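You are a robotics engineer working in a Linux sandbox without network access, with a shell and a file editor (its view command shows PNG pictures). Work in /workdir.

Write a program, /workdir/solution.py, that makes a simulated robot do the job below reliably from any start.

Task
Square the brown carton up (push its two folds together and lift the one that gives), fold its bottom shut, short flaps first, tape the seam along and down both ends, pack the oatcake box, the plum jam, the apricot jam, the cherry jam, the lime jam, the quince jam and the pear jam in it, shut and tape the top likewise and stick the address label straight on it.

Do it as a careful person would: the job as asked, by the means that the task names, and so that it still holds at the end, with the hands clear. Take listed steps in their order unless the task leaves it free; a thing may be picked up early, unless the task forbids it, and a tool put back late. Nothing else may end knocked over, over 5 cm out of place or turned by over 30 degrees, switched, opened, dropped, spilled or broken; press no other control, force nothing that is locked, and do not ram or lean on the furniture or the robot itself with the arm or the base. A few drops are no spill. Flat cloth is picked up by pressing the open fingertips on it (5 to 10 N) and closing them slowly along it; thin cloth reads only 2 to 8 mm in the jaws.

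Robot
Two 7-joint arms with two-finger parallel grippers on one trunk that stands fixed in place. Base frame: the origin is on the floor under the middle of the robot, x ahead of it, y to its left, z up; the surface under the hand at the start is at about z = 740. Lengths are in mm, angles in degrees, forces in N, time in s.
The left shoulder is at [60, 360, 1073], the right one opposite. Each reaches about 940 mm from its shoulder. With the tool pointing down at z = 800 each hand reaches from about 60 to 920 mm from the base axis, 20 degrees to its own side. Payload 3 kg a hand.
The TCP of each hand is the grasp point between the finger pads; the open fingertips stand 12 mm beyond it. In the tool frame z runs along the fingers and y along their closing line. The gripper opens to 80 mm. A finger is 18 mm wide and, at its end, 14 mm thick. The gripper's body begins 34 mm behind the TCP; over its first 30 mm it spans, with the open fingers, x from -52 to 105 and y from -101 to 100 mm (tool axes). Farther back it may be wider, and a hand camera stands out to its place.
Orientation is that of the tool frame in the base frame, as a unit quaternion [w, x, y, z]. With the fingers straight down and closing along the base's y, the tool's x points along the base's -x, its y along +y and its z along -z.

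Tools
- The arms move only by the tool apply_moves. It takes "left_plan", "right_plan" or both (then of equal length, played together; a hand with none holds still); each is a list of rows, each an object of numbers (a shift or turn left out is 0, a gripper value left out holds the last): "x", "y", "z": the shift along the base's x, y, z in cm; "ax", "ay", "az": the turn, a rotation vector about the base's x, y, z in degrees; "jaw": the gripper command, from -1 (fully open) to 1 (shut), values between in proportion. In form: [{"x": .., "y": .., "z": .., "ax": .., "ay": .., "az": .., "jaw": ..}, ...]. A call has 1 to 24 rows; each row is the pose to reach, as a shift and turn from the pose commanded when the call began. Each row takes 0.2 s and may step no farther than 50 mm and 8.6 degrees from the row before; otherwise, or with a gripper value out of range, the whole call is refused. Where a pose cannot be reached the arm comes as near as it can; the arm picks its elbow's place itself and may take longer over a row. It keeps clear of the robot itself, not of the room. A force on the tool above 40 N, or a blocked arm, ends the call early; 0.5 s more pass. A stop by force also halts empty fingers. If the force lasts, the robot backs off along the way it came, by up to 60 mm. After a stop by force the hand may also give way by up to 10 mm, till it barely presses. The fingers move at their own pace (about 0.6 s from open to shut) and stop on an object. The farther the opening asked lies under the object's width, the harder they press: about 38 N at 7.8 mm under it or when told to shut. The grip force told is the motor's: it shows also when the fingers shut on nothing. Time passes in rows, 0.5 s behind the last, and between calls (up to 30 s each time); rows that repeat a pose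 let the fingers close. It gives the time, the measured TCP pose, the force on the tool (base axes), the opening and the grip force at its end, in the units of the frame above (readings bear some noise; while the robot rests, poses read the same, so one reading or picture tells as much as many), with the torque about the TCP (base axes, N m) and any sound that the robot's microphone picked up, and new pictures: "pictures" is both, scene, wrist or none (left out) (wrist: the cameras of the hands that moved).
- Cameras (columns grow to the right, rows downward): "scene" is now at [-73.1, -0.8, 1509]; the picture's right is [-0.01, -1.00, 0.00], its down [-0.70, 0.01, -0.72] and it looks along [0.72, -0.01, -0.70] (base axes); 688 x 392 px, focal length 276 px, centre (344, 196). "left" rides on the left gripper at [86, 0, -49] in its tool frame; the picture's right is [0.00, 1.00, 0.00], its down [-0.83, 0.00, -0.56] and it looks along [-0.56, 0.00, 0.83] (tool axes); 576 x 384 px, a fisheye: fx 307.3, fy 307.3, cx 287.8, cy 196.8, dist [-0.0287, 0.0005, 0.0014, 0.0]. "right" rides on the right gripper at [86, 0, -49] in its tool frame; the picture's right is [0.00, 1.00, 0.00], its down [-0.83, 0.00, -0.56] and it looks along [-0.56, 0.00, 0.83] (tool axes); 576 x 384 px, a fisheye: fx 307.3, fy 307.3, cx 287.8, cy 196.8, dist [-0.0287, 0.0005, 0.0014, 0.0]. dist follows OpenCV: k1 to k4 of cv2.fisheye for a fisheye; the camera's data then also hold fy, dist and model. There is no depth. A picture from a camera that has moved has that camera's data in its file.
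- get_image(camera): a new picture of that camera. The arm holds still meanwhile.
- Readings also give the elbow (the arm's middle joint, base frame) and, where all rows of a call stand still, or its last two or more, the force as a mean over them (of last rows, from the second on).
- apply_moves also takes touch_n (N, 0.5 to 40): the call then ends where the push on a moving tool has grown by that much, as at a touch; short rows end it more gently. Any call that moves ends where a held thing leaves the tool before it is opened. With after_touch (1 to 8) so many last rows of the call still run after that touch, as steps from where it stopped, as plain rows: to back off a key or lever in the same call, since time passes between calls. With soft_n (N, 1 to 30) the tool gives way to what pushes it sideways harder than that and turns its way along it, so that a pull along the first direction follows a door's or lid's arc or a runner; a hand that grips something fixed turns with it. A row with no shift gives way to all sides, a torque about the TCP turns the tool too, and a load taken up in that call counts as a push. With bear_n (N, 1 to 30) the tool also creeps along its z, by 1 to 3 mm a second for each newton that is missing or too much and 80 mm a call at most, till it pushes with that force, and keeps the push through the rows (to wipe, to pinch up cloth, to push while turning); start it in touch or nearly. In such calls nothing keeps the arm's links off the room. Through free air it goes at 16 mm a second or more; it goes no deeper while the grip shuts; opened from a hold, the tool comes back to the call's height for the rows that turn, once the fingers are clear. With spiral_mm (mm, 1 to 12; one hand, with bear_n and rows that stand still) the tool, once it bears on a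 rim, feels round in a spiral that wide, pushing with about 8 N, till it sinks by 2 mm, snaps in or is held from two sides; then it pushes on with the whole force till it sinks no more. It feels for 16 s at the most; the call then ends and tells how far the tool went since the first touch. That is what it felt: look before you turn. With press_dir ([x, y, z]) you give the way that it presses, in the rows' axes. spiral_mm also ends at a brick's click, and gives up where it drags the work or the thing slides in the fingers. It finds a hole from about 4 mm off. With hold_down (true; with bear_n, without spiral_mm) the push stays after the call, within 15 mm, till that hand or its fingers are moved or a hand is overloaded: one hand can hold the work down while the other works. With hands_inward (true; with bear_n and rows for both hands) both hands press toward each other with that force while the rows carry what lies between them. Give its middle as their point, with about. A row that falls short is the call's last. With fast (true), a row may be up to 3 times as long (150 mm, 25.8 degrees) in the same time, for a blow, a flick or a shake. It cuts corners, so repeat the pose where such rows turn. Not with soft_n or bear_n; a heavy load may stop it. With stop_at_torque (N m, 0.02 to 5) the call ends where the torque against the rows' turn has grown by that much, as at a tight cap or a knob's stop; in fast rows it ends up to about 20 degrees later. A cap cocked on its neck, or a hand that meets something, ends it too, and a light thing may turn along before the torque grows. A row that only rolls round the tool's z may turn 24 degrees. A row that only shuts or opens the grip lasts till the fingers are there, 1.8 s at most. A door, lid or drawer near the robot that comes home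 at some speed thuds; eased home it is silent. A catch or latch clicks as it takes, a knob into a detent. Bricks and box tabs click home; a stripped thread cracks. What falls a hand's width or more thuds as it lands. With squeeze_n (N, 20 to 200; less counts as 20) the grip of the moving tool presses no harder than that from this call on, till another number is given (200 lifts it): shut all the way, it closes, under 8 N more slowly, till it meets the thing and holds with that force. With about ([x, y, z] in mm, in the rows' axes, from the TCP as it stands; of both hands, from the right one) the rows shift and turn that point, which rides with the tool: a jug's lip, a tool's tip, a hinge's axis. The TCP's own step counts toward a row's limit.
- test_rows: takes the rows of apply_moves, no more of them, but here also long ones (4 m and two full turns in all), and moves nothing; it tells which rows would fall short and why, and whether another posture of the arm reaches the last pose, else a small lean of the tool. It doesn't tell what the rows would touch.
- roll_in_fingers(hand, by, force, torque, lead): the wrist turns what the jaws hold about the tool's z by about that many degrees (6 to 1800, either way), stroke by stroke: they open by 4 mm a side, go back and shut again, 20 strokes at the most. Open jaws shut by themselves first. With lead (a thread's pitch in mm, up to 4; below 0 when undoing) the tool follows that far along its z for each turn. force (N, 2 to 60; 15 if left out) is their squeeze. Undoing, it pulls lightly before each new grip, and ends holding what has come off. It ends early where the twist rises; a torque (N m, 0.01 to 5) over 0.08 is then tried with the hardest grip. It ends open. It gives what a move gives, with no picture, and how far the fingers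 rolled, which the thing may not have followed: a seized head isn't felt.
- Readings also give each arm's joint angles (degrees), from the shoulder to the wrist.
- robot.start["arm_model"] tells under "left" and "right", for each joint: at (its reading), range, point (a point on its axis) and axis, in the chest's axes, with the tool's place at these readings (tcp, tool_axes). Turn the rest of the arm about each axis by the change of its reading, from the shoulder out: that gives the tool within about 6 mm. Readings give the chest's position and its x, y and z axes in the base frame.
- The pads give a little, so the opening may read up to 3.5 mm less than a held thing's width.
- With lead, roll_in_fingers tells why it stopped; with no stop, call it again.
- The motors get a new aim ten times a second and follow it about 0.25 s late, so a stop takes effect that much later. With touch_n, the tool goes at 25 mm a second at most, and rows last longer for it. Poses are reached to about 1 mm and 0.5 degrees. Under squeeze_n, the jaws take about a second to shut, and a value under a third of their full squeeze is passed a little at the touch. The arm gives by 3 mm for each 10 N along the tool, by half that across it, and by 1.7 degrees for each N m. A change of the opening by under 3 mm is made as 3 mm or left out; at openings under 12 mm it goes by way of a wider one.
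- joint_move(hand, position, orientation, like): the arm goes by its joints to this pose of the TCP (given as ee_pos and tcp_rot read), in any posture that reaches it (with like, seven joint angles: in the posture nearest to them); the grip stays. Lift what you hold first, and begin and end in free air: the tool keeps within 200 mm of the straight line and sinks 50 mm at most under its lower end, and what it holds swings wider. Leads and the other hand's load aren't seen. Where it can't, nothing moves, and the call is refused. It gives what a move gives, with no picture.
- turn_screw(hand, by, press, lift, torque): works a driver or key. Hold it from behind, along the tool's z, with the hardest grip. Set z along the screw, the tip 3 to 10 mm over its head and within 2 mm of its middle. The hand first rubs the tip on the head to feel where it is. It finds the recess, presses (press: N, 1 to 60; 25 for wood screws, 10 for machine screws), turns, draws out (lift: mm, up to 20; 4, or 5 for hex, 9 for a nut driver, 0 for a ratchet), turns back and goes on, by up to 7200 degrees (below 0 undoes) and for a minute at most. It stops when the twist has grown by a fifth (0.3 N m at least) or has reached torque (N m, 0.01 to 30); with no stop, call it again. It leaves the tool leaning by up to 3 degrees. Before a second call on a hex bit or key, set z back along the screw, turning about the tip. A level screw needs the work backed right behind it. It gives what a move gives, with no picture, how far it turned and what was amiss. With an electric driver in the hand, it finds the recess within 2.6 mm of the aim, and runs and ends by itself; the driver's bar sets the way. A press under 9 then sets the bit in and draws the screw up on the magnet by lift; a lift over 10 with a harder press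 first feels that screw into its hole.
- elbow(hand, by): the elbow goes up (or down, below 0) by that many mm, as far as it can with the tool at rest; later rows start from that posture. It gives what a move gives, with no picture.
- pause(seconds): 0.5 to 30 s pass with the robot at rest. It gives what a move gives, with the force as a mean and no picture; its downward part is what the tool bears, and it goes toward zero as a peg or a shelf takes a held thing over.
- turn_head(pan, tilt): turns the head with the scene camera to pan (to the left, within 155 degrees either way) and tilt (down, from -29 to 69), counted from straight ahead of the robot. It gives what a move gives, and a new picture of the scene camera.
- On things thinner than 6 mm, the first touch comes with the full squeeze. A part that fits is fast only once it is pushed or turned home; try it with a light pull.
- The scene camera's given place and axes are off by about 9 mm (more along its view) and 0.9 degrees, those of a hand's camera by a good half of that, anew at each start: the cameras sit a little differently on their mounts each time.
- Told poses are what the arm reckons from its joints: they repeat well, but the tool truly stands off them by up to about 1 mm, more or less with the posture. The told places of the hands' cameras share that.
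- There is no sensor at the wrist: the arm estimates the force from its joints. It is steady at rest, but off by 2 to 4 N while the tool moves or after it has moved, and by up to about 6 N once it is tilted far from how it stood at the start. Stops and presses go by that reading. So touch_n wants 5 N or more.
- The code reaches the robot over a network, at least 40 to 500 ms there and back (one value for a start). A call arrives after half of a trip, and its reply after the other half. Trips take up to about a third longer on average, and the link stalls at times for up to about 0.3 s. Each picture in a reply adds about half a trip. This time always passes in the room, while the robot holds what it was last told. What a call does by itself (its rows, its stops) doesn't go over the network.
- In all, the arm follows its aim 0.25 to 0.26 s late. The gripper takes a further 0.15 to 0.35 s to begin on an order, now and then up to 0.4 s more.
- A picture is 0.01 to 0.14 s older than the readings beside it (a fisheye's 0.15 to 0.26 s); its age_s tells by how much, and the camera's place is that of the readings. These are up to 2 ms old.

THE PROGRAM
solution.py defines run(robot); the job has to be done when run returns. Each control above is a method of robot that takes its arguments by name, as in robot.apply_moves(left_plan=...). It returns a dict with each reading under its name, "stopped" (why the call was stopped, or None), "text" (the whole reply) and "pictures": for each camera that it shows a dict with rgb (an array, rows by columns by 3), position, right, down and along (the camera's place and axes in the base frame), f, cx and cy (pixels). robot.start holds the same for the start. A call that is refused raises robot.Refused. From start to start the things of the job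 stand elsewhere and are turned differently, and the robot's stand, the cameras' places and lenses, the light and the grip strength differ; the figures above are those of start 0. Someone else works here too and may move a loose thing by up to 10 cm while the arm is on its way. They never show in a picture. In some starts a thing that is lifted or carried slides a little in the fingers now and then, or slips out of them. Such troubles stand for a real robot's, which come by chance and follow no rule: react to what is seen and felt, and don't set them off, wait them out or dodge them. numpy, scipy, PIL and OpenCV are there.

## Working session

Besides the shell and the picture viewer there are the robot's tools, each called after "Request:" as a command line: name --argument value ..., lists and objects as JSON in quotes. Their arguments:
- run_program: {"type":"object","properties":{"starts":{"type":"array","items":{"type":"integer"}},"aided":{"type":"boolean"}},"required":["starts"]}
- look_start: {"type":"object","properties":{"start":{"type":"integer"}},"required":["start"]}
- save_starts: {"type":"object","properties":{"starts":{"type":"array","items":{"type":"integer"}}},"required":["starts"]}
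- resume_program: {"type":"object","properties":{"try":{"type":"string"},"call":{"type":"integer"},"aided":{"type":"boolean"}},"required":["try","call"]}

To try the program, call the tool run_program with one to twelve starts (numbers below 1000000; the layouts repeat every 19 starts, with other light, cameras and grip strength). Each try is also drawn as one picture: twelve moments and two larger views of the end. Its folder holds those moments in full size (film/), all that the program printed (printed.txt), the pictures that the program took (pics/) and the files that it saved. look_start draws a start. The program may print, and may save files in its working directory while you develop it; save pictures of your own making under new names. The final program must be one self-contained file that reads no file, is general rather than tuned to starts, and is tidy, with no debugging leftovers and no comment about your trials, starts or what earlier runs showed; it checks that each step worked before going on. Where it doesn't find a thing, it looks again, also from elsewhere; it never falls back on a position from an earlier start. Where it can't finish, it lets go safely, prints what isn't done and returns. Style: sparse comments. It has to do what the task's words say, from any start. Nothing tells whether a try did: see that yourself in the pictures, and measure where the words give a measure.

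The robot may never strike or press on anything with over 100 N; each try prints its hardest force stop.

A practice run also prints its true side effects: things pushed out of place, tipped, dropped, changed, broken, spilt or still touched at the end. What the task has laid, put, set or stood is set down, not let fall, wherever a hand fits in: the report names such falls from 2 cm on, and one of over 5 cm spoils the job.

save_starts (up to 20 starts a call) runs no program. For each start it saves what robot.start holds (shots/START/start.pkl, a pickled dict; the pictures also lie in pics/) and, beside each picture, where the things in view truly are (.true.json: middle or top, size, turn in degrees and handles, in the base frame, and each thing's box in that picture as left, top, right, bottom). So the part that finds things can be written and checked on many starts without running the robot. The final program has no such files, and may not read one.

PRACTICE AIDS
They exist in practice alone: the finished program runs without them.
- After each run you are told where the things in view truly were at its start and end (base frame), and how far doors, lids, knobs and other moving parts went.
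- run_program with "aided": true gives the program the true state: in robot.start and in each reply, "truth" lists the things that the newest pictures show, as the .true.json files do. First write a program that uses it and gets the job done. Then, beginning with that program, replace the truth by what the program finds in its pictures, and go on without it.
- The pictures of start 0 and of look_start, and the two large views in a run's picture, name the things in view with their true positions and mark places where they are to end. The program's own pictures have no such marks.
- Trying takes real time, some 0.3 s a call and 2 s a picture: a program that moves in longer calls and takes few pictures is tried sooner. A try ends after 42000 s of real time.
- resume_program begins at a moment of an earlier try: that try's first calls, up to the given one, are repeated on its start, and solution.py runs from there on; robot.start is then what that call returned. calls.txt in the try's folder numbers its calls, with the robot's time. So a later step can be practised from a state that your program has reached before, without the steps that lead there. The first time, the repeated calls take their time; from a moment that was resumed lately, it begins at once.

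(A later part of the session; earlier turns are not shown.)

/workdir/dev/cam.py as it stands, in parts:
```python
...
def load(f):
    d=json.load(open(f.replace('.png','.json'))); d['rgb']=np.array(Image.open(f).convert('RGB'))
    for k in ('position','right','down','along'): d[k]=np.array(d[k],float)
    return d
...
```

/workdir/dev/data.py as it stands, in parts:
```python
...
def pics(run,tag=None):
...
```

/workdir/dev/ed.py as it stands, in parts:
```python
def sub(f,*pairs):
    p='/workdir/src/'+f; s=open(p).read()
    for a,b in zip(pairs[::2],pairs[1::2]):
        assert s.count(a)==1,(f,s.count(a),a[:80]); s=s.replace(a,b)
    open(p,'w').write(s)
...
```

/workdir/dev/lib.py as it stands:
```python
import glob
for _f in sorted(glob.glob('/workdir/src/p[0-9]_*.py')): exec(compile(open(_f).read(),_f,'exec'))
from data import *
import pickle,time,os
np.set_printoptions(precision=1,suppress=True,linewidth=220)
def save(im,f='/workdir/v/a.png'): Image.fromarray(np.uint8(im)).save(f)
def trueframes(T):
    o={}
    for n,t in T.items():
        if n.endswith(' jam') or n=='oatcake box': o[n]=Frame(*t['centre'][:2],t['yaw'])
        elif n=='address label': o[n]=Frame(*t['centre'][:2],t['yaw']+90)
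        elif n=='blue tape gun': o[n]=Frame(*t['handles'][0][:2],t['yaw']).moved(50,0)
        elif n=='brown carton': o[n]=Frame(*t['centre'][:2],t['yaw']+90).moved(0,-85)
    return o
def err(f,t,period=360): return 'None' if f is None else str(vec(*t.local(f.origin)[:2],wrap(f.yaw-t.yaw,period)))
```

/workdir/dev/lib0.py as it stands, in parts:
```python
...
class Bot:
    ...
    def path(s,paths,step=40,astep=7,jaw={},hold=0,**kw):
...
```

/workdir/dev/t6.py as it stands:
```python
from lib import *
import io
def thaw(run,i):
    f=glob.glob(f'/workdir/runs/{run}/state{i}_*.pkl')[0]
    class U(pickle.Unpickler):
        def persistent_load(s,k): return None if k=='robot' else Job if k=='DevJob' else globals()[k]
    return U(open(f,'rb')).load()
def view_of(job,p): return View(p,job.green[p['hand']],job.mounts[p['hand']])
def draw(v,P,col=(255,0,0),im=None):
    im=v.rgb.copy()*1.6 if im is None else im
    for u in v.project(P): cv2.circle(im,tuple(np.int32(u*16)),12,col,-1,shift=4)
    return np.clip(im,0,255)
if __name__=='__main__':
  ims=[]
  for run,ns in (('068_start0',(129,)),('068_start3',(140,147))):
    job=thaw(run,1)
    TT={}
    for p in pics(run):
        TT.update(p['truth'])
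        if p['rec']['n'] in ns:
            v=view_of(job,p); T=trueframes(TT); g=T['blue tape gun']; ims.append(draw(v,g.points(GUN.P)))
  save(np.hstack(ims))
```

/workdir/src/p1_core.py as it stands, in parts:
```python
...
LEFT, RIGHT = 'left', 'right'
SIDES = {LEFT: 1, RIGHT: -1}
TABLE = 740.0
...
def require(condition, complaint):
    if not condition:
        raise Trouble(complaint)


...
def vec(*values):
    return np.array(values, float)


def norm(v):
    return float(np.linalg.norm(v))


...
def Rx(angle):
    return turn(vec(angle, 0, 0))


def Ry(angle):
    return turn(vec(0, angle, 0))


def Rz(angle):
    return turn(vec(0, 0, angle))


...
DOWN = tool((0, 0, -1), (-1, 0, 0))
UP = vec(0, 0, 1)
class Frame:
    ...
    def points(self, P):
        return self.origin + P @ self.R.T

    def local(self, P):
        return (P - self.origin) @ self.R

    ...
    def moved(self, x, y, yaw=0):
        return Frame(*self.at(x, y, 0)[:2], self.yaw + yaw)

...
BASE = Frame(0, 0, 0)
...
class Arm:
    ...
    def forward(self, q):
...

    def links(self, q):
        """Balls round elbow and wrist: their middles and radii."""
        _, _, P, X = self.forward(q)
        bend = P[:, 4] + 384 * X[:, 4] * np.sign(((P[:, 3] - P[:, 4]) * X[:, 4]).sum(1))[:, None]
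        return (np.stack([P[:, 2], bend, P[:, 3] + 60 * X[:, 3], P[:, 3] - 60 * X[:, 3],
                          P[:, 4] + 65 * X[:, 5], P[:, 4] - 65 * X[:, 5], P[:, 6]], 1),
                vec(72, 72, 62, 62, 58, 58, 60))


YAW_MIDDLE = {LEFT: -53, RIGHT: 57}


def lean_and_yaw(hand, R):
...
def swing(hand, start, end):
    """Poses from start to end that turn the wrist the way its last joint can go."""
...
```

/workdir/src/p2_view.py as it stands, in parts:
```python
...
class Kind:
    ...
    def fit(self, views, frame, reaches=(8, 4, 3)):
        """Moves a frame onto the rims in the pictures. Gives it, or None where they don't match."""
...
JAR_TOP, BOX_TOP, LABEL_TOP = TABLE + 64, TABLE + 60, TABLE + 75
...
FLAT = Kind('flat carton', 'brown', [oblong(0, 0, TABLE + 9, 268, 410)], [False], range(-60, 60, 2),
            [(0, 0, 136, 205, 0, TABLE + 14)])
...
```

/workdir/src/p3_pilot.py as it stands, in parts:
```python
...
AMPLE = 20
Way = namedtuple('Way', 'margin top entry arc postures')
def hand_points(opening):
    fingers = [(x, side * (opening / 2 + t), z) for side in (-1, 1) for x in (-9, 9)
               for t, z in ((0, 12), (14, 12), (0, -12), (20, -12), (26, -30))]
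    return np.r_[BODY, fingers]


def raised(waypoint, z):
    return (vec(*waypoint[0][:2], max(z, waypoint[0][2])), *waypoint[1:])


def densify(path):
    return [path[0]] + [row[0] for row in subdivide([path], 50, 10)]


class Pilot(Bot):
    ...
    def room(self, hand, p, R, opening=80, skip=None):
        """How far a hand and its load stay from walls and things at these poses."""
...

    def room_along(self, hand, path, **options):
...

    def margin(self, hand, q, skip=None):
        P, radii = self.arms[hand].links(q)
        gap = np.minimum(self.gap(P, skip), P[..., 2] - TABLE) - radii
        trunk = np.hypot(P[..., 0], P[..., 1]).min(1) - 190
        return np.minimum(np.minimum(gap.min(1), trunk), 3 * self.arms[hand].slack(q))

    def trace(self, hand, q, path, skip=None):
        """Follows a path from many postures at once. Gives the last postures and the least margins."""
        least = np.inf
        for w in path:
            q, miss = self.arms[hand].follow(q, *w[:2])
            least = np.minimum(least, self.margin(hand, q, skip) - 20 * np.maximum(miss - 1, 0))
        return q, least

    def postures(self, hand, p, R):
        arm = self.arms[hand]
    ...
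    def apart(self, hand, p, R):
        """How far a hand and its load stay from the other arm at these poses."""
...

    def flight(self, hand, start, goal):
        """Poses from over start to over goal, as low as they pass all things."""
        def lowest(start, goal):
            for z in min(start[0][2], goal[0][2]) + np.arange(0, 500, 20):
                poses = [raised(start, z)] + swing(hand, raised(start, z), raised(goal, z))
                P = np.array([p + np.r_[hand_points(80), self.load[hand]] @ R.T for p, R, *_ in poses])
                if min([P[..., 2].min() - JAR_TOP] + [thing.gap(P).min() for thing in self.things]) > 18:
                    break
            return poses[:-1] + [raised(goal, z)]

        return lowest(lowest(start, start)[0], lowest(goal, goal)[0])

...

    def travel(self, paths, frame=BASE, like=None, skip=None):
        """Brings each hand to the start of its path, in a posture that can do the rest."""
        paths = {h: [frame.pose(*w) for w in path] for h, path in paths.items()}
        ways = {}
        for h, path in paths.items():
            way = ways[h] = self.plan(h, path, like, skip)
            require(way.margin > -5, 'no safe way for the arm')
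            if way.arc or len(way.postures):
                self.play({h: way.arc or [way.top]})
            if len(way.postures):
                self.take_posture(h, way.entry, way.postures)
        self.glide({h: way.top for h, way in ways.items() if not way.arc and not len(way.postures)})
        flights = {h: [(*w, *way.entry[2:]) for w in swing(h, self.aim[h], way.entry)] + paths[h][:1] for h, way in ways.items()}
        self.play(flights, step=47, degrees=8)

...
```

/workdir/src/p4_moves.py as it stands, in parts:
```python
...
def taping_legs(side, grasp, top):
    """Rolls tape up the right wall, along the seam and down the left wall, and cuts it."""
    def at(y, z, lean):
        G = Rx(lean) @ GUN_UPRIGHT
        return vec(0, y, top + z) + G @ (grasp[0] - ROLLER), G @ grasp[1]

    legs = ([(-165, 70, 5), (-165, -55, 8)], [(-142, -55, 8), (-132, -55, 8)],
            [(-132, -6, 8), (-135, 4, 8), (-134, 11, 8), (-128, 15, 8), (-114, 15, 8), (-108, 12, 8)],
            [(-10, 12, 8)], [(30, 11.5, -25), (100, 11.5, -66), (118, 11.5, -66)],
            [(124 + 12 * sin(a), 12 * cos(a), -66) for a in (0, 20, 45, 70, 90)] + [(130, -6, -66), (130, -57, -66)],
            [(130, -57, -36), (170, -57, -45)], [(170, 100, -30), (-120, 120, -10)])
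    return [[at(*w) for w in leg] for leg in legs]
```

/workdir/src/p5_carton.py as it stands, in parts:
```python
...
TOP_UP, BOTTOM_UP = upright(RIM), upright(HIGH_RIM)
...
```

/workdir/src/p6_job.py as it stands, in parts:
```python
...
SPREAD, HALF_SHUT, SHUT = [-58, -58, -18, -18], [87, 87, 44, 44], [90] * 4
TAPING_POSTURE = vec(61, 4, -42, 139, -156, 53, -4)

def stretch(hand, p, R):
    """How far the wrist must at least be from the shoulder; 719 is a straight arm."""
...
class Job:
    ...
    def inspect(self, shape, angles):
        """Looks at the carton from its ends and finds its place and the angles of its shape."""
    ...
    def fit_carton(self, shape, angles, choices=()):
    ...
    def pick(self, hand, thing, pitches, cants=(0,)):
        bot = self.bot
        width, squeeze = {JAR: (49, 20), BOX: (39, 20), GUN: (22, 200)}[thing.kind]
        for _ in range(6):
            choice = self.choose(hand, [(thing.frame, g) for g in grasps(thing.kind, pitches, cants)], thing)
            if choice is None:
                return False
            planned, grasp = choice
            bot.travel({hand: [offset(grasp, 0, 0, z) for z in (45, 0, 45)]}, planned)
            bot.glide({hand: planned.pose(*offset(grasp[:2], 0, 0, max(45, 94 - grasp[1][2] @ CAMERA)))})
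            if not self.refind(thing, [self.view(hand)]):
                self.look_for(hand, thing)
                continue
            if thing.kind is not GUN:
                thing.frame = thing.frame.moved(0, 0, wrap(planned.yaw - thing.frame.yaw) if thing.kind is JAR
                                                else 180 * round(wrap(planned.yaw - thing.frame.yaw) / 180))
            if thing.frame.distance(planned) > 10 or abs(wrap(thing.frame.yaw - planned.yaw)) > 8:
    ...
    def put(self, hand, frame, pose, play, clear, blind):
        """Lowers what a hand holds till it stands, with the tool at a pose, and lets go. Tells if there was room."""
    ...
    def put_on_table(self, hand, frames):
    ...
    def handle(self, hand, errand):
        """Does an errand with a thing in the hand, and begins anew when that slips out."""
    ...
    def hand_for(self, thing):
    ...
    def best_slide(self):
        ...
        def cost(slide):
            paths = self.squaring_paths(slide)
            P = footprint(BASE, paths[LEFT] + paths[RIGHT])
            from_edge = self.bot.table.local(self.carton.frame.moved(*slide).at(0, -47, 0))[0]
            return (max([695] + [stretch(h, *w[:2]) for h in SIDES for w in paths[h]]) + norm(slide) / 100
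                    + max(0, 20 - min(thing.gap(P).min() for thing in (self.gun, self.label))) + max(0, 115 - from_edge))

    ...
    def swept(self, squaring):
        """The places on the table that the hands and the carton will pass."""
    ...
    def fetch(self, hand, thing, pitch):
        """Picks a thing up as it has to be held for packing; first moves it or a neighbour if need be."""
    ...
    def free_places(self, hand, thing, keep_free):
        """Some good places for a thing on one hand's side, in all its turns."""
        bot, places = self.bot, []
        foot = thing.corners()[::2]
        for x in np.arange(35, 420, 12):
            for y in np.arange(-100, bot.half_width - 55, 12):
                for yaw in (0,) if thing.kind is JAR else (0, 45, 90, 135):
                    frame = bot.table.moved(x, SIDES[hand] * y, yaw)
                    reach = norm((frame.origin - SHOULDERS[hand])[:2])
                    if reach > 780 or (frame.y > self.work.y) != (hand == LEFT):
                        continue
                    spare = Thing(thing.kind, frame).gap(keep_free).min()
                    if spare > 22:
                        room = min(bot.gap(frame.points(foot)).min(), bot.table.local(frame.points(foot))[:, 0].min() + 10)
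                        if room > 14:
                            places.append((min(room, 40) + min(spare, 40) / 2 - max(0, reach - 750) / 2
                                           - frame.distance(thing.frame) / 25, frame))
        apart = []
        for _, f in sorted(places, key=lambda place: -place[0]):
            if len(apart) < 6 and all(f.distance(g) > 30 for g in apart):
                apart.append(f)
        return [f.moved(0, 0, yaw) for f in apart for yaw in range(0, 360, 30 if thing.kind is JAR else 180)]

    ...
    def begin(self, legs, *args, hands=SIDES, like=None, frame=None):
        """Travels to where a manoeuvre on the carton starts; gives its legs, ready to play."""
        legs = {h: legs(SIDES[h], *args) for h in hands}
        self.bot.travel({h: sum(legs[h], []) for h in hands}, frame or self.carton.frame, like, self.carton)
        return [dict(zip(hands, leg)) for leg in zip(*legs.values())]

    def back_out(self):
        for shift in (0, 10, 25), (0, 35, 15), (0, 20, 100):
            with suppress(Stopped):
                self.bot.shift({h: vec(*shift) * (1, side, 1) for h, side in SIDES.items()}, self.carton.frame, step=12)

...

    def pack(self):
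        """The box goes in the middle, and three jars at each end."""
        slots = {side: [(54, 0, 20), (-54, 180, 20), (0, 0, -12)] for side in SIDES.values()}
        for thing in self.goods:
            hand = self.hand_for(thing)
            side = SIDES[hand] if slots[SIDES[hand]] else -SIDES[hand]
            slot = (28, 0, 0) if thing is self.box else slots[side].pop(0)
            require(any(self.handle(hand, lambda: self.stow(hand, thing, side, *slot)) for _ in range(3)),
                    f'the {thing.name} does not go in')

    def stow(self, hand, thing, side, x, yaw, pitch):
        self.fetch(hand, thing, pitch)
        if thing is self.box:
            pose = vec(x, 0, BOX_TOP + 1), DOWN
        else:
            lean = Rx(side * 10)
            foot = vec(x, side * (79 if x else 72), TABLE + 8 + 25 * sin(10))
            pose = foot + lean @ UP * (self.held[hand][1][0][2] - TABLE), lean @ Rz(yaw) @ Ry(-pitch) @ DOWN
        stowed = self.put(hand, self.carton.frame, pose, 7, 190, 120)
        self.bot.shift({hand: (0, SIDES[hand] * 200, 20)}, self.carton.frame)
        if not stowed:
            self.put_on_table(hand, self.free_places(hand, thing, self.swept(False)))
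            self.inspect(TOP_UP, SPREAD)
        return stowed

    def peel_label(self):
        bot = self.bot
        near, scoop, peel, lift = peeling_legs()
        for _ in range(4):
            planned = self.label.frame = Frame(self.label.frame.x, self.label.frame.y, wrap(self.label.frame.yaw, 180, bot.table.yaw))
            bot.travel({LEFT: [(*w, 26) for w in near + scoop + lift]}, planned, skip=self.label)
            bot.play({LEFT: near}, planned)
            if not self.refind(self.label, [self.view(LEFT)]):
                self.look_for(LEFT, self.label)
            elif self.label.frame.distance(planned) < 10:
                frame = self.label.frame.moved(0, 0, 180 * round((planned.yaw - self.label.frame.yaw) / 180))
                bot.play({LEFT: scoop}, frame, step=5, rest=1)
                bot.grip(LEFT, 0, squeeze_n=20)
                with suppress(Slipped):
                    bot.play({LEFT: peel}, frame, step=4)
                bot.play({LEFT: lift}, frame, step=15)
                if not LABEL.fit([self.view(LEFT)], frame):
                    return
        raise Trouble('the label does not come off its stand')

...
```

View /workdir/runs/071_start11/film.png

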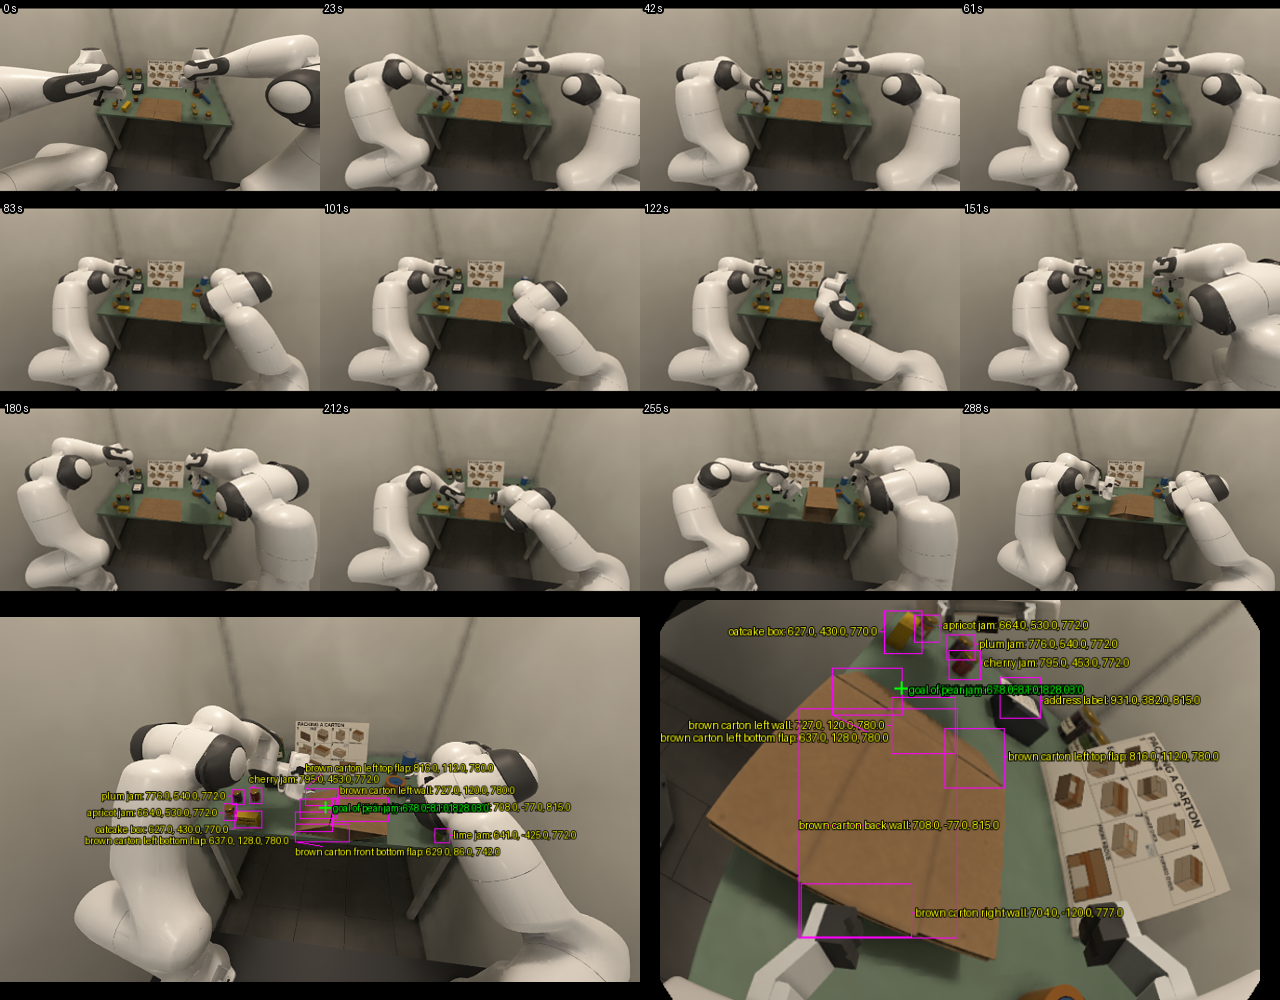

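```bash
cd /workdir/dev; cat ed.py; cat fake.py; nproc; grep -n "skip" ../src/p6_job.py
```

```text
def sub(f,*pairs):
    p='/workdir/src/'+f; s=open(p).read()
    for a,b in zip(pairs[::2],pairs[1::2]):
        assert s.count(a)==1,(f,s.count(a),a[:80]); s=s.replace(a,b)
    open(p,'w').write(s)
def between(f,a,b,new):
    p='/workdir/src/'+f; s=open(p).read(); assert s.count(a)==1,(f,s.count(a),a); i=s.index(a); j=s.index(b,i+1) if b else len(s)
    open(p,'w').write(s[:i]+new+s[j:])
# offline kinematic dry run of the whole job on a saved layout
from lib import *
import sys,traceback
class Refused(Exception): pass
class FakeRobot:
    Refused=Refused
    def __init__(s,n):
        s.start=pickle.load(open(f'/workdir/shots/{n}/start.pkl','rb')); s.st={k:v for k,v in s.start.items() if k!='pictures'}
        ch=vec(*s.start['chest position']); s.arms={h:Arm(s.start['arm_model'][h],ch) for h in SIDES}
        s.q={h:vec(*s.st[h+'_joint angles'])[None] for h in SIDES}; s.aim={}
        for h in SIDES:
            w,x,y,z=s.st[h+'_tcp_rot']; s.aim[h]=vec(*s.st[h+'_ee_pos']),Rotation.from_quat([x,y,z,w]).as_matrix()
        s.t=0; s.n=0; s.job=None; s.minw={h:0 for h in SIDES}; s.warn=[]
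    def out(s,text=''):
        for h in SIDES:
            p,R=s.aim[h]; x,y,z,w=Rotation.from_matrix(R).as_quat()
            s.st[h+'_ee_pos']=list(p); s.st[h+'_tcp_rot']=[w,x,y,z]; s.st[h+'_joint angles']=list(s.q[h][0])
        s.st['left_contact_force']=[0,15,9]; s.st['right_contact_force']=[0,-15,0]
        s.n+=1; return {**s.st,'text':text,'stopped':None,'pictures':{}}
    def where(s): return '>'.join(f'{x.name}:{x.lineno}' for x in traceback.extract_stack() if ('p6_' in x.filename or x.name=='travel' and 'p3_' in x.filename) and x.name not in('<lambda>','<genexpr>','handle','errand','begin'))
    def apply_moves(s,left_plan=None,right_plan=None,**o):
        text=''; plans={h:p for h,p in ((LEFT,left_plan),(RIGHT,right_plan)) if p}; base=dict(s.aim); n=len(next(iter(plans.values()))); assert 1<=n<=24
        for i in range(n):
            for h,plan in plans.items():
                r=plan[i]; p=base[h][0]+10*vec(r['x'],r['y'],r['z']); R=turn(vec(r['ax'],r['ay'],r['az']))@base[h][1]
                assert norm(p-s.aim[h][0])<50.01 and norm(rotvec(R@s.aim[h][1].T))<8.61,'row too long'
                s.q[h],miss=s.arms[h].follow(s.q[h],p,R,4); s.aim[h]=p,R
                if miss[0]>8: s.warn.append(f'miss {miss[0]:.0f} {h} {s.where()}')
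                m=s.job.bot.margin(h,s.q[h],s.job.carton)[0]
                if m<0: s.warn.append(f'links {m:.0f} {why(s.job.bot,h,s.q[h][0],s.job.carton)[0]} {h} {s.where()}')
                s.st[h+'_gripper_width']=max(40*(1-r['jaw']),s.minw[h] if r['jaw']>.99 else 0)
            P={h:s.aim[h][0]+hand_points(s.st[h+'_gripper_width'])@s.aim[h][1].T for h in SIDES}
            d=np.linalg.norm(P[LEFT][:,None]-P[RIGHT],axis=2).min()
            if d<12: s.warn.append(f'hands {d:.0f} {s.where()}')
            for h in plans:
                for t in s.job.bot.things:
                    if t is not s.job.carton and t is not s.target and t.gap(P[h]).min()<3: s.warn.append(f'near {t.name} {t.gap(P[h]).min():.0f} {h} {s.where()}')
        s.t+=.2*n+.8; return s.out(text)
    def joint_move(s,hand,position,orientation,like):
        w,x,y,z=orientation; s.aim[hand]=vec(*position),Rotation.from_quat([x,y,z,w]).as_matrix()
        s.q[hand],_=s.arms[hand].follow(vec(*like)[None],*s.aim[hand],10); s.t+=5; s.jm=getattr(s,'jm',0)+1; return s.out()
    def pause(s,seconds): s.t+=seconds; return s.out()
    target=None
def layout(n):
    T={}
    for f in glob.glob(f'/workdir/shots/{n}/pics/*.true.json'):
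        for t in json.load(open(f))['things']: T[t['name']]=t
    return T
exec(open('/workdir/dev/fakejob.py').read())
def dry(n,last=99):
    r=FakeRobot(n); job=FakeJob(r); r.job=job; job.n=n; res=[]
    for i,(name,step) in enumerate(job.steps()):
        if i>last: break
        t=time.time()
        try: step()
        except Exception as e:
            res.append(f"FAIL {name} {'>'.join(f'{x.name}:{x.lineno}' for x in traceback.extract_tb(e.__traceback__)[1:])} {e}"); break
    seen={}
    for w in [w for w in r.warn if not(w.startswith('hands') and int(w.split()[1])>=5)]: seen.setdefault(' '.join(x for x in w.split() if not x.lstrip('-').isdigit()),w)
    return f"{n}: t={r.t:.0f} calls={r.n} jm={getattr(r,'jm',0)} moved={getattr(job,'puts',0)} "+'\n    '.join(res+list(seen.values())[:8])
if __name__=='__main__':
    from multiprocessing import Pool
    ns=list(map(int,sys.argv[1:])) or range(19)
    with Pool(min(len(ns),os.cpu_count())) as p:
        for o in p.imap(dry,ns): print(o,flush=True)
2
129:            room = min(bot.room_along(hand, [(p + UP * z, R) for z in (0, 20, 50, 100)], opening=opening, skip=thing),
175:        bot.travel({hand: [offset(pose[:2], 0, 0, z) for z in (clear, 0, clear)]}, frame, skip=self.carton if blind else None)
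547:            bot.travel({LEFT: [(*w, 26) for w in near + scoop + lift]}, planned, skip=self.label)
576:        bot.travel({LEFT: [offset(w, 0, 0, z) for w in spots for z in (30, 0)]}, place, skip=self.carton)
```

```bash
cd /workdir/dev; cat fakejob.py; cat > /tmp/e.py <<'E'
from ed import *
between('p1_core.py','    def links(self, q):','\n\nYAW_MIDDLE','''    def links(self, q):
        """Balls round elbow and wrist: their middles and radii."""
        tcp, R, P, X = self.forward(q)
        bend = P[:, 4] + 384 * X[:, 4] * np.sign(((P[:, 3] - P[:, 4]) * X[:, 4]).sum(1))[:, None]
        return (np.stack([P[:, 2], bend, P[:, 3] + 60 * X[:, 3], P[:, 3] - 60 * X[:, 3],
                          P[:, 4] + 65 * X[:, 5], P[:, 4] - 65 * X[:, 5], tcp - 240 * R[..., 2]], 1),
                vec(75, 75, 72, 72, 60, 60, 58))
''')
sub('p3_pilot.py','''    def margin(self, hand, q, skip=None):
        P, radii = self.arms[hand].links(q)
        gap = np.minimum(self.gap(P, skip),''','''    def margin(self, hand, q):
        P, radii = self.arms[hand].links(q)
        gap = np.minimum(self.gap(P),''',
'def trace(self, hand, q, path, skip=None):','def trace(self, hand, q, path):','self.margin(hand, q, skip) - 20','self.margin(hand, q) - 20')
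between('p3_pilot.py','    def flight(','    def travel(','''    def flight(self, hand, start, goal, spare):
        """Poses from over start to over goal, as low as they pass all things with room to spare."""
        def lowest(start, goal):
            for z in min(start[0][2], goal[0][2]) + np.arange(0, 500, 20):
                poses = [raised(start, z)] + swing(hand, raised(start, z), raised(goal, z))
                P = np.array([p + np.r_[hand_points(80), self.load[hand]] @ R.T for p, R, *_ in poses])
                if min([P[..., 2].min() - JAR_TOP] + [thing.gap(P).min() for thing in self.things]) > spare:
                    break
            return poses[:-1] + [raised(goal, z)]

        return lowest(lowest(start, start)[0], lowest(goal, goal)[0])

    def plan(self, hand, path, like=None):
        """A way to a path's start, at some height over things."""
        ways = []
        for spare in 18, 70:
            ways.append(self.way_along(hand, self.flight(hand, self.aim[hand], path[0], spare), path, like))
            if ways[-1].margin > 12:
                break
        return max(ways, key=lambda way: way.margin)

    def way_along(self, hand, flight, path, like):
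        """Goes straight if the arm can do the whole path after that,
        else along an arc or by the joints into a better posture."""
        top, entry = flight[0], flight[-1]
        onward = densify([entry] + path)
        q, _ = self.trace(hand, self.joints(hand)[None], densify([self.aim[hand], top]))

        def judge(flight):
            there, margin = self.trace(hand, q, flight)
            after = self.trace(hand, there, onward)[1][0]
            return (min(margin[0], self.room_along(hand, flight) + 2), there,
                    after if like is None or norm(there - like) < 120 else min(after, 0))

        during, _, after = judge(flight)
        straight = Way(min(during, after), top, entry, [], [])
        Q = self.postures(hand, *entry[:2]) if straight.margin < AMPLE else []
        if not len(Q):
            return straight
        between = q + (Q - q) * np.linspace(0, 1, 15)[1:, None, None]
        margins = self.trace(hand, Q, onward)[1]
        for joints in between[:-1]:
            p, R, _, _ = self.arms[hand].forward(joints)
            margins = np.min([margins, self.margin(hand, joints) + 5, self.room(hand, p, R) - 5,
                              self.apart(hand, p, R), p[:, 2] - min(top[0][2], entry[0][2]) + 75], 0)
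        merit = (np.minimum(margins, 2 * AMPLE) - .1 * np.maximum(abs(Q[:, [0, 2]]) - 70, 0).sum(1)
                 - .08 * np.linalg.norm(Q - (q if like is None else like), axis=1))
        if like is not None:
            merit[np.linalg.norm(Q - like, axis=1) > 120] -= 100
        best = np.argsort(-merit)[:5]
        if margins[best[0]] < straight.margin + 3:
            return straight
        arc = densify([top] + list(zip(*self.arms[hand].forward(between[:, best[0]])[:2])))
        during, there, after = judge(arc)
        if during < 5 or norm(there - Q[best[0]]) > 120:
            return Way(margins[best[0]], top, entry, [], Q[best])
        return Way(margins[best[0]], top, entry, arc, Q[best] if after < min(AMPLE, margins[best[0]] - 5) else [])

''')
sub('p3_pilot.py','frame=BASE, like=None, skip=None):','frame=BASE, like=None):','self.plan(h, path, like, skip)','self.plan(h, path, like)')
sub('p6_job.py',', frame, skip=self.carton if blind else None)',', frame)','planned, skip=self.label)','planned)','place, skip=self.carton)','place)',
 'frame or self.carton.frame, like, self.carton)','frame or self.carton.frame, like)',
 '(0, 10, 25), (0, 35, 15), (0, 20, 100):','(0, 10, 25), (0, 20, 15), (0, 0, 100):',
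 '''            return (max([695] + [stretch(h, *w[:2]) for h in SIDES for w in paths[h]]) + norm(slide) / 100
''','''            wrists = self.bot.table.local(np.array([p - 295 * R[:, 2] for p, R, _ in paths[LEFT] + paths[RIGHT]]))
            return (max([695] + [stretch(h, *w[:2]) for h in SIDES for w in paths[h]]) + norm(slide) / 100
                    + max(0, abs(wrists[:, 1]).max() + 15 - self.bot.half_width)
''')
sub('p4_moves.py','''[(-142, -55, 8), (-132, -55, 8)],
            [(-132, -6, 8), (-135, 4, 8)''','''[(-142, -55, 8), (-128, -55, 8)],
            [(-128, -25, 8), (-131, -6, 8), (-135, 4, 8)''','[(-10, 12, 8)]','[(-22, 12, 8)]')
E
python3 /tmp/e.py; sed -i 's/margin(h,s.q\[h\],s.job.carton)/margin(h,s.q[h])/; s/s.q\[h\]\[0\],s.job.carton)/s.q[h][0],None)/' fake.py
```

```text
import lib
def _req(c,m):
    if not c and any(k in m for k in ('safe way','out of reach','no place','no room')): raise Trouble(m)
lib.require=_req; lib.tape_gaps=lambda *a:0; lib.LABEL.fit=lambda *a:None
class FakeJob(Job):
    carton=None
    def view(s,hand): s.robot.t+=.5; return None
    def survey(s):
        b=s.bot; T={}
        for m in [int(x) for x in os.listdir('/workdir/shots') if int(x)%19==s.n]: T.update(layout(m))
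        F=trueframes(T)
        for k,d in (('left wall',-120),('back wall',85)):
            if 'brown carton '+k in T: W=T['brown carton '+k]; F['brown carton']=Frame(*W['centre'][:2],wrap(bearing(W['axis'])-180)).moved(0,d)
        G={3:(861,-356,-1),7:(879,-380,-7),11:(946,-294,22),13:(835,-279,13),14:(856,-295,4)}.get(s.n,(834,-371+(100 if s.n in(4,8) else 0),10))
        F['blue tape gun']=Frame(*G).moved(-43,-17)
        b.table,b.half_width=find_table([View(p,table_colour(p),np.zeros(6)) for p in s.robot.start['pictures'].values()])
        for x,y,z,yaw,pitch in SURVEY: b.travel({h:[(vec(x,k*y,z),Rz(k*yaw)@Ry(pitch)@DOWN,80)] for h,k in SIDES.items()},b.table)
        s.box,s.label,s.gun,s.carton=(Thing(k,F[n]) for k,n in((BOX,'oatcake box'),(LABEL,'address label'),(GUN,'blue tape gun'),(FLAT,'brown carton')))
        s.label.frame=s.label.frame.moved(0,0,wrap(s.label.frame.yaw,180)-s.label.frame.yaw); s.carton.frame=Frame(s.carton.frame.x,s.carton.frame.y,wrap(s.carton.frame.yaw))
        jars=[]
        for n in JAMS: t=Thing(JAR,Frame(F[n+' jam'].x,F[n+' jam'].y,0)); t.name=n+' jam'; jars.append(t)
        b.things=[s.box,s.label,s.gun,s.carton]+jars; s.goods=[s.box]+jars; s.settle()
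    def refind(s,thing,*a):
        s.robot.target=thing
        for h in SIDES: s.robot.minw[h]={JAR:49,BOX:39,GUN:22}.get(thing.kind,0)
        return True
    def look_over(s): s.bot.travel({h:[(vec(40,k*310,1050),DOWN,80)] for h,k in SIDES.items()},s.bot.table)
    def fit_carton(s,shape,angles,choices=()): return s.carton.frame,angles,1
    def find_stuck_label(s): s.inspect(TOP_UP,SHUT); return s.carton.frame.moved(44,30,90 if s.n%2 else -90)
    def put_on_table(s,*a,**k): s.puts=getattr(s,'puts',0)+1; return Job.put_on_table(s,*a,**k)
def why(b,hand,q,skip):
    P,r=b.arms[hand].links(q[None]); o={'slack%d'%np.minimum(q-b.arms[hand].low,b.arms[hand].high-q).argmin():3*b.arms[hand].slack(q[None])[0],'trunk':np.hypot(P[0,:,0],P[0,:,1]).min()-190,'table':(P[0,:,2]-TABLE-r).min(),'wall':((b.half_width+15-abs(b.table.local(P)[0,:,1]))-r).min()}
    for t in [t for t in b.things if t is not skip]: g=t.gap(P)[0]-r; o[t.name+str(g.argmin())]=g.min()
    k=min(o,key=o.get); return k,round(o[k])
def explain(b,hand,path,skip=None):
    m,top,entry,_,Q=b.plan(hand,path,None,skip); onward=densify([entry]+path); Q=b.postures(hand,*entry[:2]); o=f'{hand} plan {m:.0f} from {b.aim[hand][0]} q {b.joints(hand)} entry {entry[0]} room {b.room_along(hand,[top]+swing(hand,top,entry)):.0f} n={len(Q)}'
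    if len(Q):
        M=b.trace(hand,Q,onward,skip)[1]; q=Q[M.argmax()]; o+=f' best {M.max():.0f} {q}'; w=[]
        for i,x in enumerate(onward): q,miss=b.arms[hand].follow(q[None],*x[:2]); q=q[0]; w.append((why(b,hand,q,skip)[::-1],i,round(miss[0])))
        o+=f' {min(w)} of {len(onward)} miss {max(x[2] for x in w)}'
    return o
_travel=Pilot.travel
def travel(b,paths,frame=BASE,like=None,skip=None):
    try: return _travel(b,paths,frame,like,skip)
    except Trouble as e:
        raise Trouble(str(e)+''.join('\n      '+explain(b,h,[frame.pose(*w) for w in p],skip) for h,p in paths.items()))
Pilot.travel=travel
_choose=Job.choose
def choose(s,hand,options,thing):
    c=_choose(s,hand,options,thing)
    if c is None and len(options)<=4:
        for f,g in options[:2]:
            p,R,o=f.pose(*g)
            s.robot.warn.insert(0,f"CHOOSE {thing.name} room{s.bot.room_along(hand,[(p+UP*z,R) for z in (0,20,50,100)],opening=o,skip=thing):.0f} stretch{norm(p-210*R[:,2]-SHOULDERS[hand]):.0f} "+explain(s.bot,hand,[f.pose(*offset(g,0,0,z)) for z in (45,0,45)]))
    return c
FakeJob.choose=choose
if os.environ.get('V'):
  _t2=Pilot.travel
  def travel2(b,paths,frame=BASE,like=None,skip=None):
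    for h,p in paths.items():
        w=b.plan(h,[frame.pose(*x) for x in p],like,skip)
        if w.arc or len(w.postures):
            import lib; A=lib.AMPLE; lib.AMPLE=-999; m0=b.plan(h,[frame.pose(*x) for x in p],None,skip).margin; lib.AMPLE=A
            print(h[0],'arc' if w.arc else 'JM ',b.robot.where()[-40:],'%.0f->%.0f'%(m0,w.margin),b.joints(h).round(),w.postures[0].round() if len(w.postures) else len(w.arc))
    return _t2(b,paths,frame,like,skip)
  Pilot.travel=travel2

def plot(job,P=None,f='/workdir/v/a.png'):
    xs,ys=np.arange(1200,200,-2),np.arange(760,-660,-2); G=np.dstack([*np.meshgrid(xs,ys,indexing='ij'),np.full((len(xs),len(ys)),TABLE)])
    im=np.full(G.shape,255,np.uint8); L=job.bot.table.local(G); im[(L[...,0]>0)&(abs(L[...,1])<job.bot.half_width)]=(200,230,200)
    for t in job.bot.things: im[t.gap(G)<=0]={JAR:(200,150,0),BOX:(255,255,0),GUN:(0,0,255),LABEL:(0,0,0),FLAT:(170,120,80)}[t.kind]
    for h in SIDES: im[abs(np.linalg.norm((G-SHOULDERS[h])[...,:2],axis=2)-760)<1.5]=(0,150,0)
    for p in [] if P is None else P: cv2.circle(im,(int((760-p[1])/2),int((1200-p[0])/2)),1,(255,0,0),-1)
    return imTraceback (most recent call last):
  File "/tmp/e.py", line 1, in <module>
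    from ed import *
ModuleNotFoundError: No module named 'ed'
```

```bash
cd /workdir/dev; export PYTHONPATH=/workdir/dev; python3 /tmp/e.py; sed -i 's/b.plan(hand,path,None,skip)/b.plan(hand,path,None)/; s/b.trace(hand,Q,onward,skip)/b.trace(hand,Q,onward)/; s/_travel(b,paths,frame,like,skip)/_travel(b,paths,frame,like)/; s/for x in p\],like,skip)/for x in p],like)/; s/for x in p\],None,skip)/for x in p],None)/; s/_t2(b,paths,frame,like,skip)/_t2(b,paths,frame,like)/' fakejob.py; time OMP_NUM_THREADS=1 python3 fake.py 0 3 11 13 | cut -c1-330
```

```text
Traceback (most recent call last):
  File "/workdir/dev/fake.py", line 2, in <module>
    from lib import *
  File "/workdir/dev/lib.py", line 2, in <module>
    for _f in sorted(glob.glob('/workdir/src/p[0-9]_*.py')): exec(compile(open(_f).read(),_f,'exec'))
                                                             ~~~~^^^^^^^^^^^^^^^^^^^^^^^^^^^^^^^^^^^^
  File "/workdir/src/p1_core.py", line 6, in <module>
    import cv2
ModuleNotFoundError: No module named 'cv2'

real	0m0.045s
user	0m0.043s
sys	0m0.004s
```

```bash
cd /workdir/dev; echo $PYTHONPATH; time OMP_NUM_THREADS=1 python3 fake.py 0 3 11 13 | cut -c1-330; git -C /workdir status 2>/dev/null | head -3; grep -c way_along ../src/p3_pilot.py
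```

```text
0: t=993 calls=365 jm=13 moved=6 links -3 flat carton5 left pack:526>stow:537>put:178
    links -8 flat carton5 left pack:526>stow:537>put:182
3: t=713 calls=270 jm=10 moved=5 FAIL shutting the top <lambda>:601>shut:448>inspect:111>travel:46 no safe way for the arm
      left plan 82 from [ 633.3  260.7 1024.4] q [-22.6  20.1  39.5 101.7 -20.   77.8  20.6] entry [ 632.5  249.3 1033.8] room 80 n=98 best 148 [  1.5   7.8   6.1 115.   15.7  57.4 -95. ] ((148, 'trunk'), 0, 0) of 2 miss 0
      right plan -18 from [ 596.9 -260.8 1024.4] q [-55.9  59.4  93.3 105.1 -55.9 100.2  54. ] entry [ 597.6 -249.4 1033.8] room 80 n=96 best 135 [-32.8   1.6  41.1 123.9  15.9  52.9 -87.1] ((135, 'wall'), 0, 0) of 2 miss 0
    links -3 flat carton5 left pack:526>stow:537>put:178
    links -3 flat carton5 left pack:526>stow:537>put:182
    links -0 flat carton4 right pack:526>stow:537>put:178
    links -0 flat carton4 right pack:526>stow:537>put:182
    links -1 wall right pack:526>stow:538
    links -11 wall right pack:526>stow:530>fetch:302>pick:149>travel:143
11: t=123 calls=56 jm=3 moved=5 FAIL making room make_room:291><genexpr>:291>stand_aside:281>handle:205>errand:278>put_on_table:30>put_on_table:194 no place for the pear jam
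13: t=971 calls=364 jm=15 moved=6 links -3 flat carton5 left pack:526>stow:537>put:178
    links -3 flat carton5 left pack:526>stow:537>put:182
2
real	0m43.468s
user	1m7.017s
sys	0m0.269s
```

```bash
cd /workdir/dev; cat > e.py <<'E'
from ed import *
sub('p3_pilot.py',"require(way.margin > -5, 'no safe way for the arm')","require(way.margin > min(0, self.margin(h, self.joints(h)[None])[0]) - 5, 'no safe way for the arm')")
between('p6_job.py','    def pack(self):','    def peel_label','''    def pack(self):
        """The box goes in the middle, and three jars at each end."""
        slots = {side: list(SLOTS) for side in SIDES.values()}
        for thing in self.goods:
            hand = self.hand_for(thing)
            side = SIDES[hand] if slots[SIDES[hand]] else -SIDES[hand]
            slot = (28, 0, 0, 0, 0) if thing is self.box else slots[side].pop(0)
            require(any(self.handle(hand, lambda: self.stow(hand, thing, side, *slot)) for _ in range(3)),
                    f'the {thing.name} does not go in')

    def stow(self, hand, thing, side, x, y, yaw, pitch, tilt):
        bot, frame = self.bot, self.carton.frame
        self.fetch(hand, thing, pitch)
        if thing is self.box:
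            pose = vec(x, y, BOX_TOP + 1), DOWN
        else:
            lean = Rx(side * 10) @ Rz(yaw) @ Ry(-tilt)
            foot = vec(x, side * y, TABLE + 8 + 25 * norm(lean[2, :2]))
            pose = foot + lean @ UP * (self.held[hand][1][0][2] - TABLE), lean @ Ry(-pitch) @ DOWN
        stowed = self.put(hand, frame, pose, 7, 190, 120)
        if stowed:
            bot.travel({hand: [(vec(0, SIDES[hand] * 250, TABLE + 290), DOWN, 80)]}, frame)
        else:
            self.put_on_table(hand, self.free_places(hand, thing, self.swept(False)))
            self.inspect(TOP_UP, SPREAD)
        return stowed

''')
sub('p6_job.py',"TAPING_POSTURE = ","""# Jars at one end of the carton: x, y, the hand's yaw, its pitch on the jar, and the jar's tilt on the way in.
SLOTS = (54, 79, 0, -4, 14), (-54, 79, 180, -4, 14), (0, 72, 0, -12, 0)
TAPING_POSTURE = """)
E
python3 e.py; cat t14.py; OMP_NUM_THREADS=1 python3 fake.py 0 3  | cut -c1-330; python3 t14.py 11 1
```

```text
from fake import *
n=int(sys.argv[1]); r=FakeRobot(n); job=FakeJob(r); r.job=job; job.n=n; ims=[]
op=job.put_on_table
def put(hand,frames):
    t=job.held[hand][0]; a=t.frame
    try: op(hand,frames)
    finally: print(t.name,round(a.x),round(a.y),'->',round(t.frame.x),round(t.frame.y),len(frames),[(round(f.x),round(f.y)) for f in frames[::12]])
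job.put_on_table=put
try:
    for i,(name,step) in enumerate(job.steps()):
        step()
        if i<2: ims.append(plot(job,job.swept(True))); print(job.slide)
        if i==int(sys.argv[2]): break
except Trouble as e: print(name,e)
ims.append(plot(job,job.swept(False))); save(np.hstack(ims))
0: t=967 calls=354 jm=10 moved=6 
3: t=944 calls=348 jm=5 moved=6 
(-35, -90, np.float64(2.862405226111747))
oatcake box 666 417 -> 612 432 12 [(684, 612)]
cherry jam 787 362 -> 768 456 72 [(804, 444), (804, 408), (708, 612), (768, 456), (624, 612), (672, 612)]
lime jam 650 -210 -> 600 -400 72 [(636, -412), (660, -436), (612, -436), (720, -436), (600, -400), (828, -436)]
quince jam 644 -322 -> 720 -436 48 [(684, -436), (720, -436), (828, -436), (660, -412)]
pear jam 732 -204 -> 732 -204 12 [(828, -436)]
making room no place for the pear jam
```

View /workdir/v/a.png

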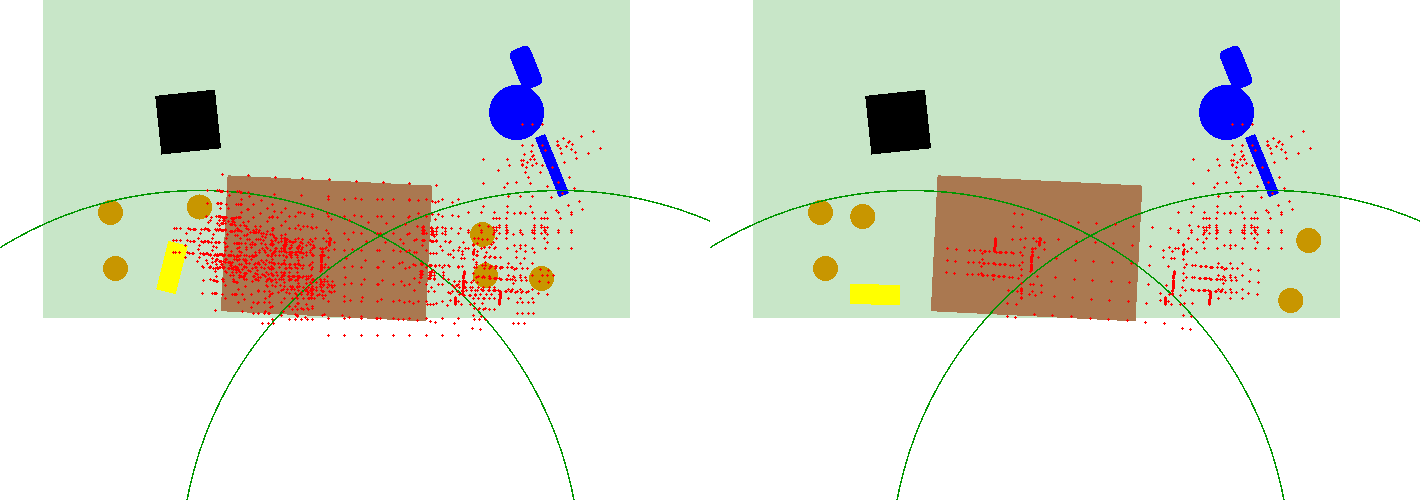

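```bash
cd /workdir/dev; cat > e.py <<'E'
from ed import *
sub('p6_job.py',"np.arange(-100, bot.half_width - 55, 12)","np.arange(bot.half_width - 48, -100, -12)","if room > 14:","if room > 10:","len(apart) < 6","len(apart) < 9")
E
python3 e.py; python3 t14.py 11 1; cat > t16.py <<'E'
from t6 import *
for run,ns in (('071_start0',(74,75)),('071_start11',(85,86)),('071_start11',(96,97)),('071_start13',(76,77))):
    job=thaw(run,2); V=[view_of(job,p) for p in pics(run) if p['rec']['n'] in ns]
    f=job.carton.frame
    for a in (0,2,4):
        g,_,m=fit_carton(V,f,lying,[a]); print(run,a,f.local(g.origin)[:2],round(g.yaw-f.yaw,1),round(m,2),end=' | ')
    g=FLAT.fit(V,f); print(None if g is None else (f.local(g.origin)[:2],round(g.yaw-f.yaw,1)))
    for d in ((30,0),(0,40),(-20,-20)):
        g,_,m=fit_carton(V,f.moved(*d),lying,[4]); print('   moved',d,f.local(g.origin)[:2],round(m,2),end='')
    print()
E
python3 t16.py
```

```text
(-35, -90, np.float64(2.862405226111747))
oatcake box 666 417 -> 612 435 18 [(660, 615), (612, 435)]
cherry jam 787 362 -> 732 459 108 [(804, 435), (804, 399), (708, 615), (756, 627), (672, 627), (780, 459), (624, 615), (732, 459), (828, 459)]
lime jam 650 -210 -> 600 -404 96 [(636, -416), (660, -440), (624, -452), (696, -452), (732, -452), (804, -452), (768, -452), (600, -404)]
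quince jam 644 -322 -> 660 -428 60 [(684, -452), (720, -452), (756, -452), (804, -452), (660, -428)]
pear jam 732 -204 -> 744 -452 36 [(744, -452), (804, -452), (720, -428)]
(-35, -90, np.float64(2.862405226111747))
071_start0 0 [1.5 2.5] -0.6 0.41 | 071_start0 2 [-0.8 -0.7] -0.4 0.36 | 071_start0 4 [-11.7  -3.7] -1.7 0.29 | None
   moved (30, 0) [-9.8 -3.7] 0.28   moved (0, 40) [65.6 -2.4] 0.31   moved (-20, -20) [-11.7  -3.7] 0.29
071_start11 0 [-5.1  0.7] -0.2 0.43 | 071_start11 2 [-6.9 -2.5] -0.4 0.39 | 071_start11 4 [-79.   -1.9] -3.6 0.33 | None
   moved (30, 0) [-78.8  -1.9] 0.33   moved (0, 40) [-79.   -1.9] 0.33   moved (-20, -20) [-10.   -5.8] 0.3
071_start11 0 [-8.2  1.2] -1.0 0.43 | 071_start11 2 [-3.1 -2.5] -1.0 0.4 | 071_start11 4 [-61.1  -1.5] -4.2 0.32 | None
   moved (30, 0) [-81.2   0. ] 0.33   moved (0, 40) [-80.3   0. ] 0.33   moved (-20, -20) [ 3.7 -5.5] 0.32
071_start13 0 [-5.9  0.5] -0.3 0.43 | 071_start13 2 [-6.6 -2.9] -0.8 0.42 | 071_start13 4 [-9.4 -5.1] -1.5 0.34 | None
   moved (30, 0) [-8.8 -5.1] 0.33   moved (0, 40) [-9.4 -5.1] 0.34   moved (-20, -20) [-9.4 -5.1] 0.34
```

```bash
cd /workdir/dev; cat > t16.py <<'E'
from t6 import *
rows=[]
for run,ns in (('071_start0',(74,75)),('071_start11',(85,86))):
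    job=thaw(run,2); V=[view_of(job,p) for p in pics(run) if p['rec']['n'] in ns]
    f=job.carton.frame
    rows.append(np.hstack([draw(v,f.points(FLAT.P)) for v in V]))
save(np.vstack(rows))
E
python3 t16.py
```

```text
(no output)
```

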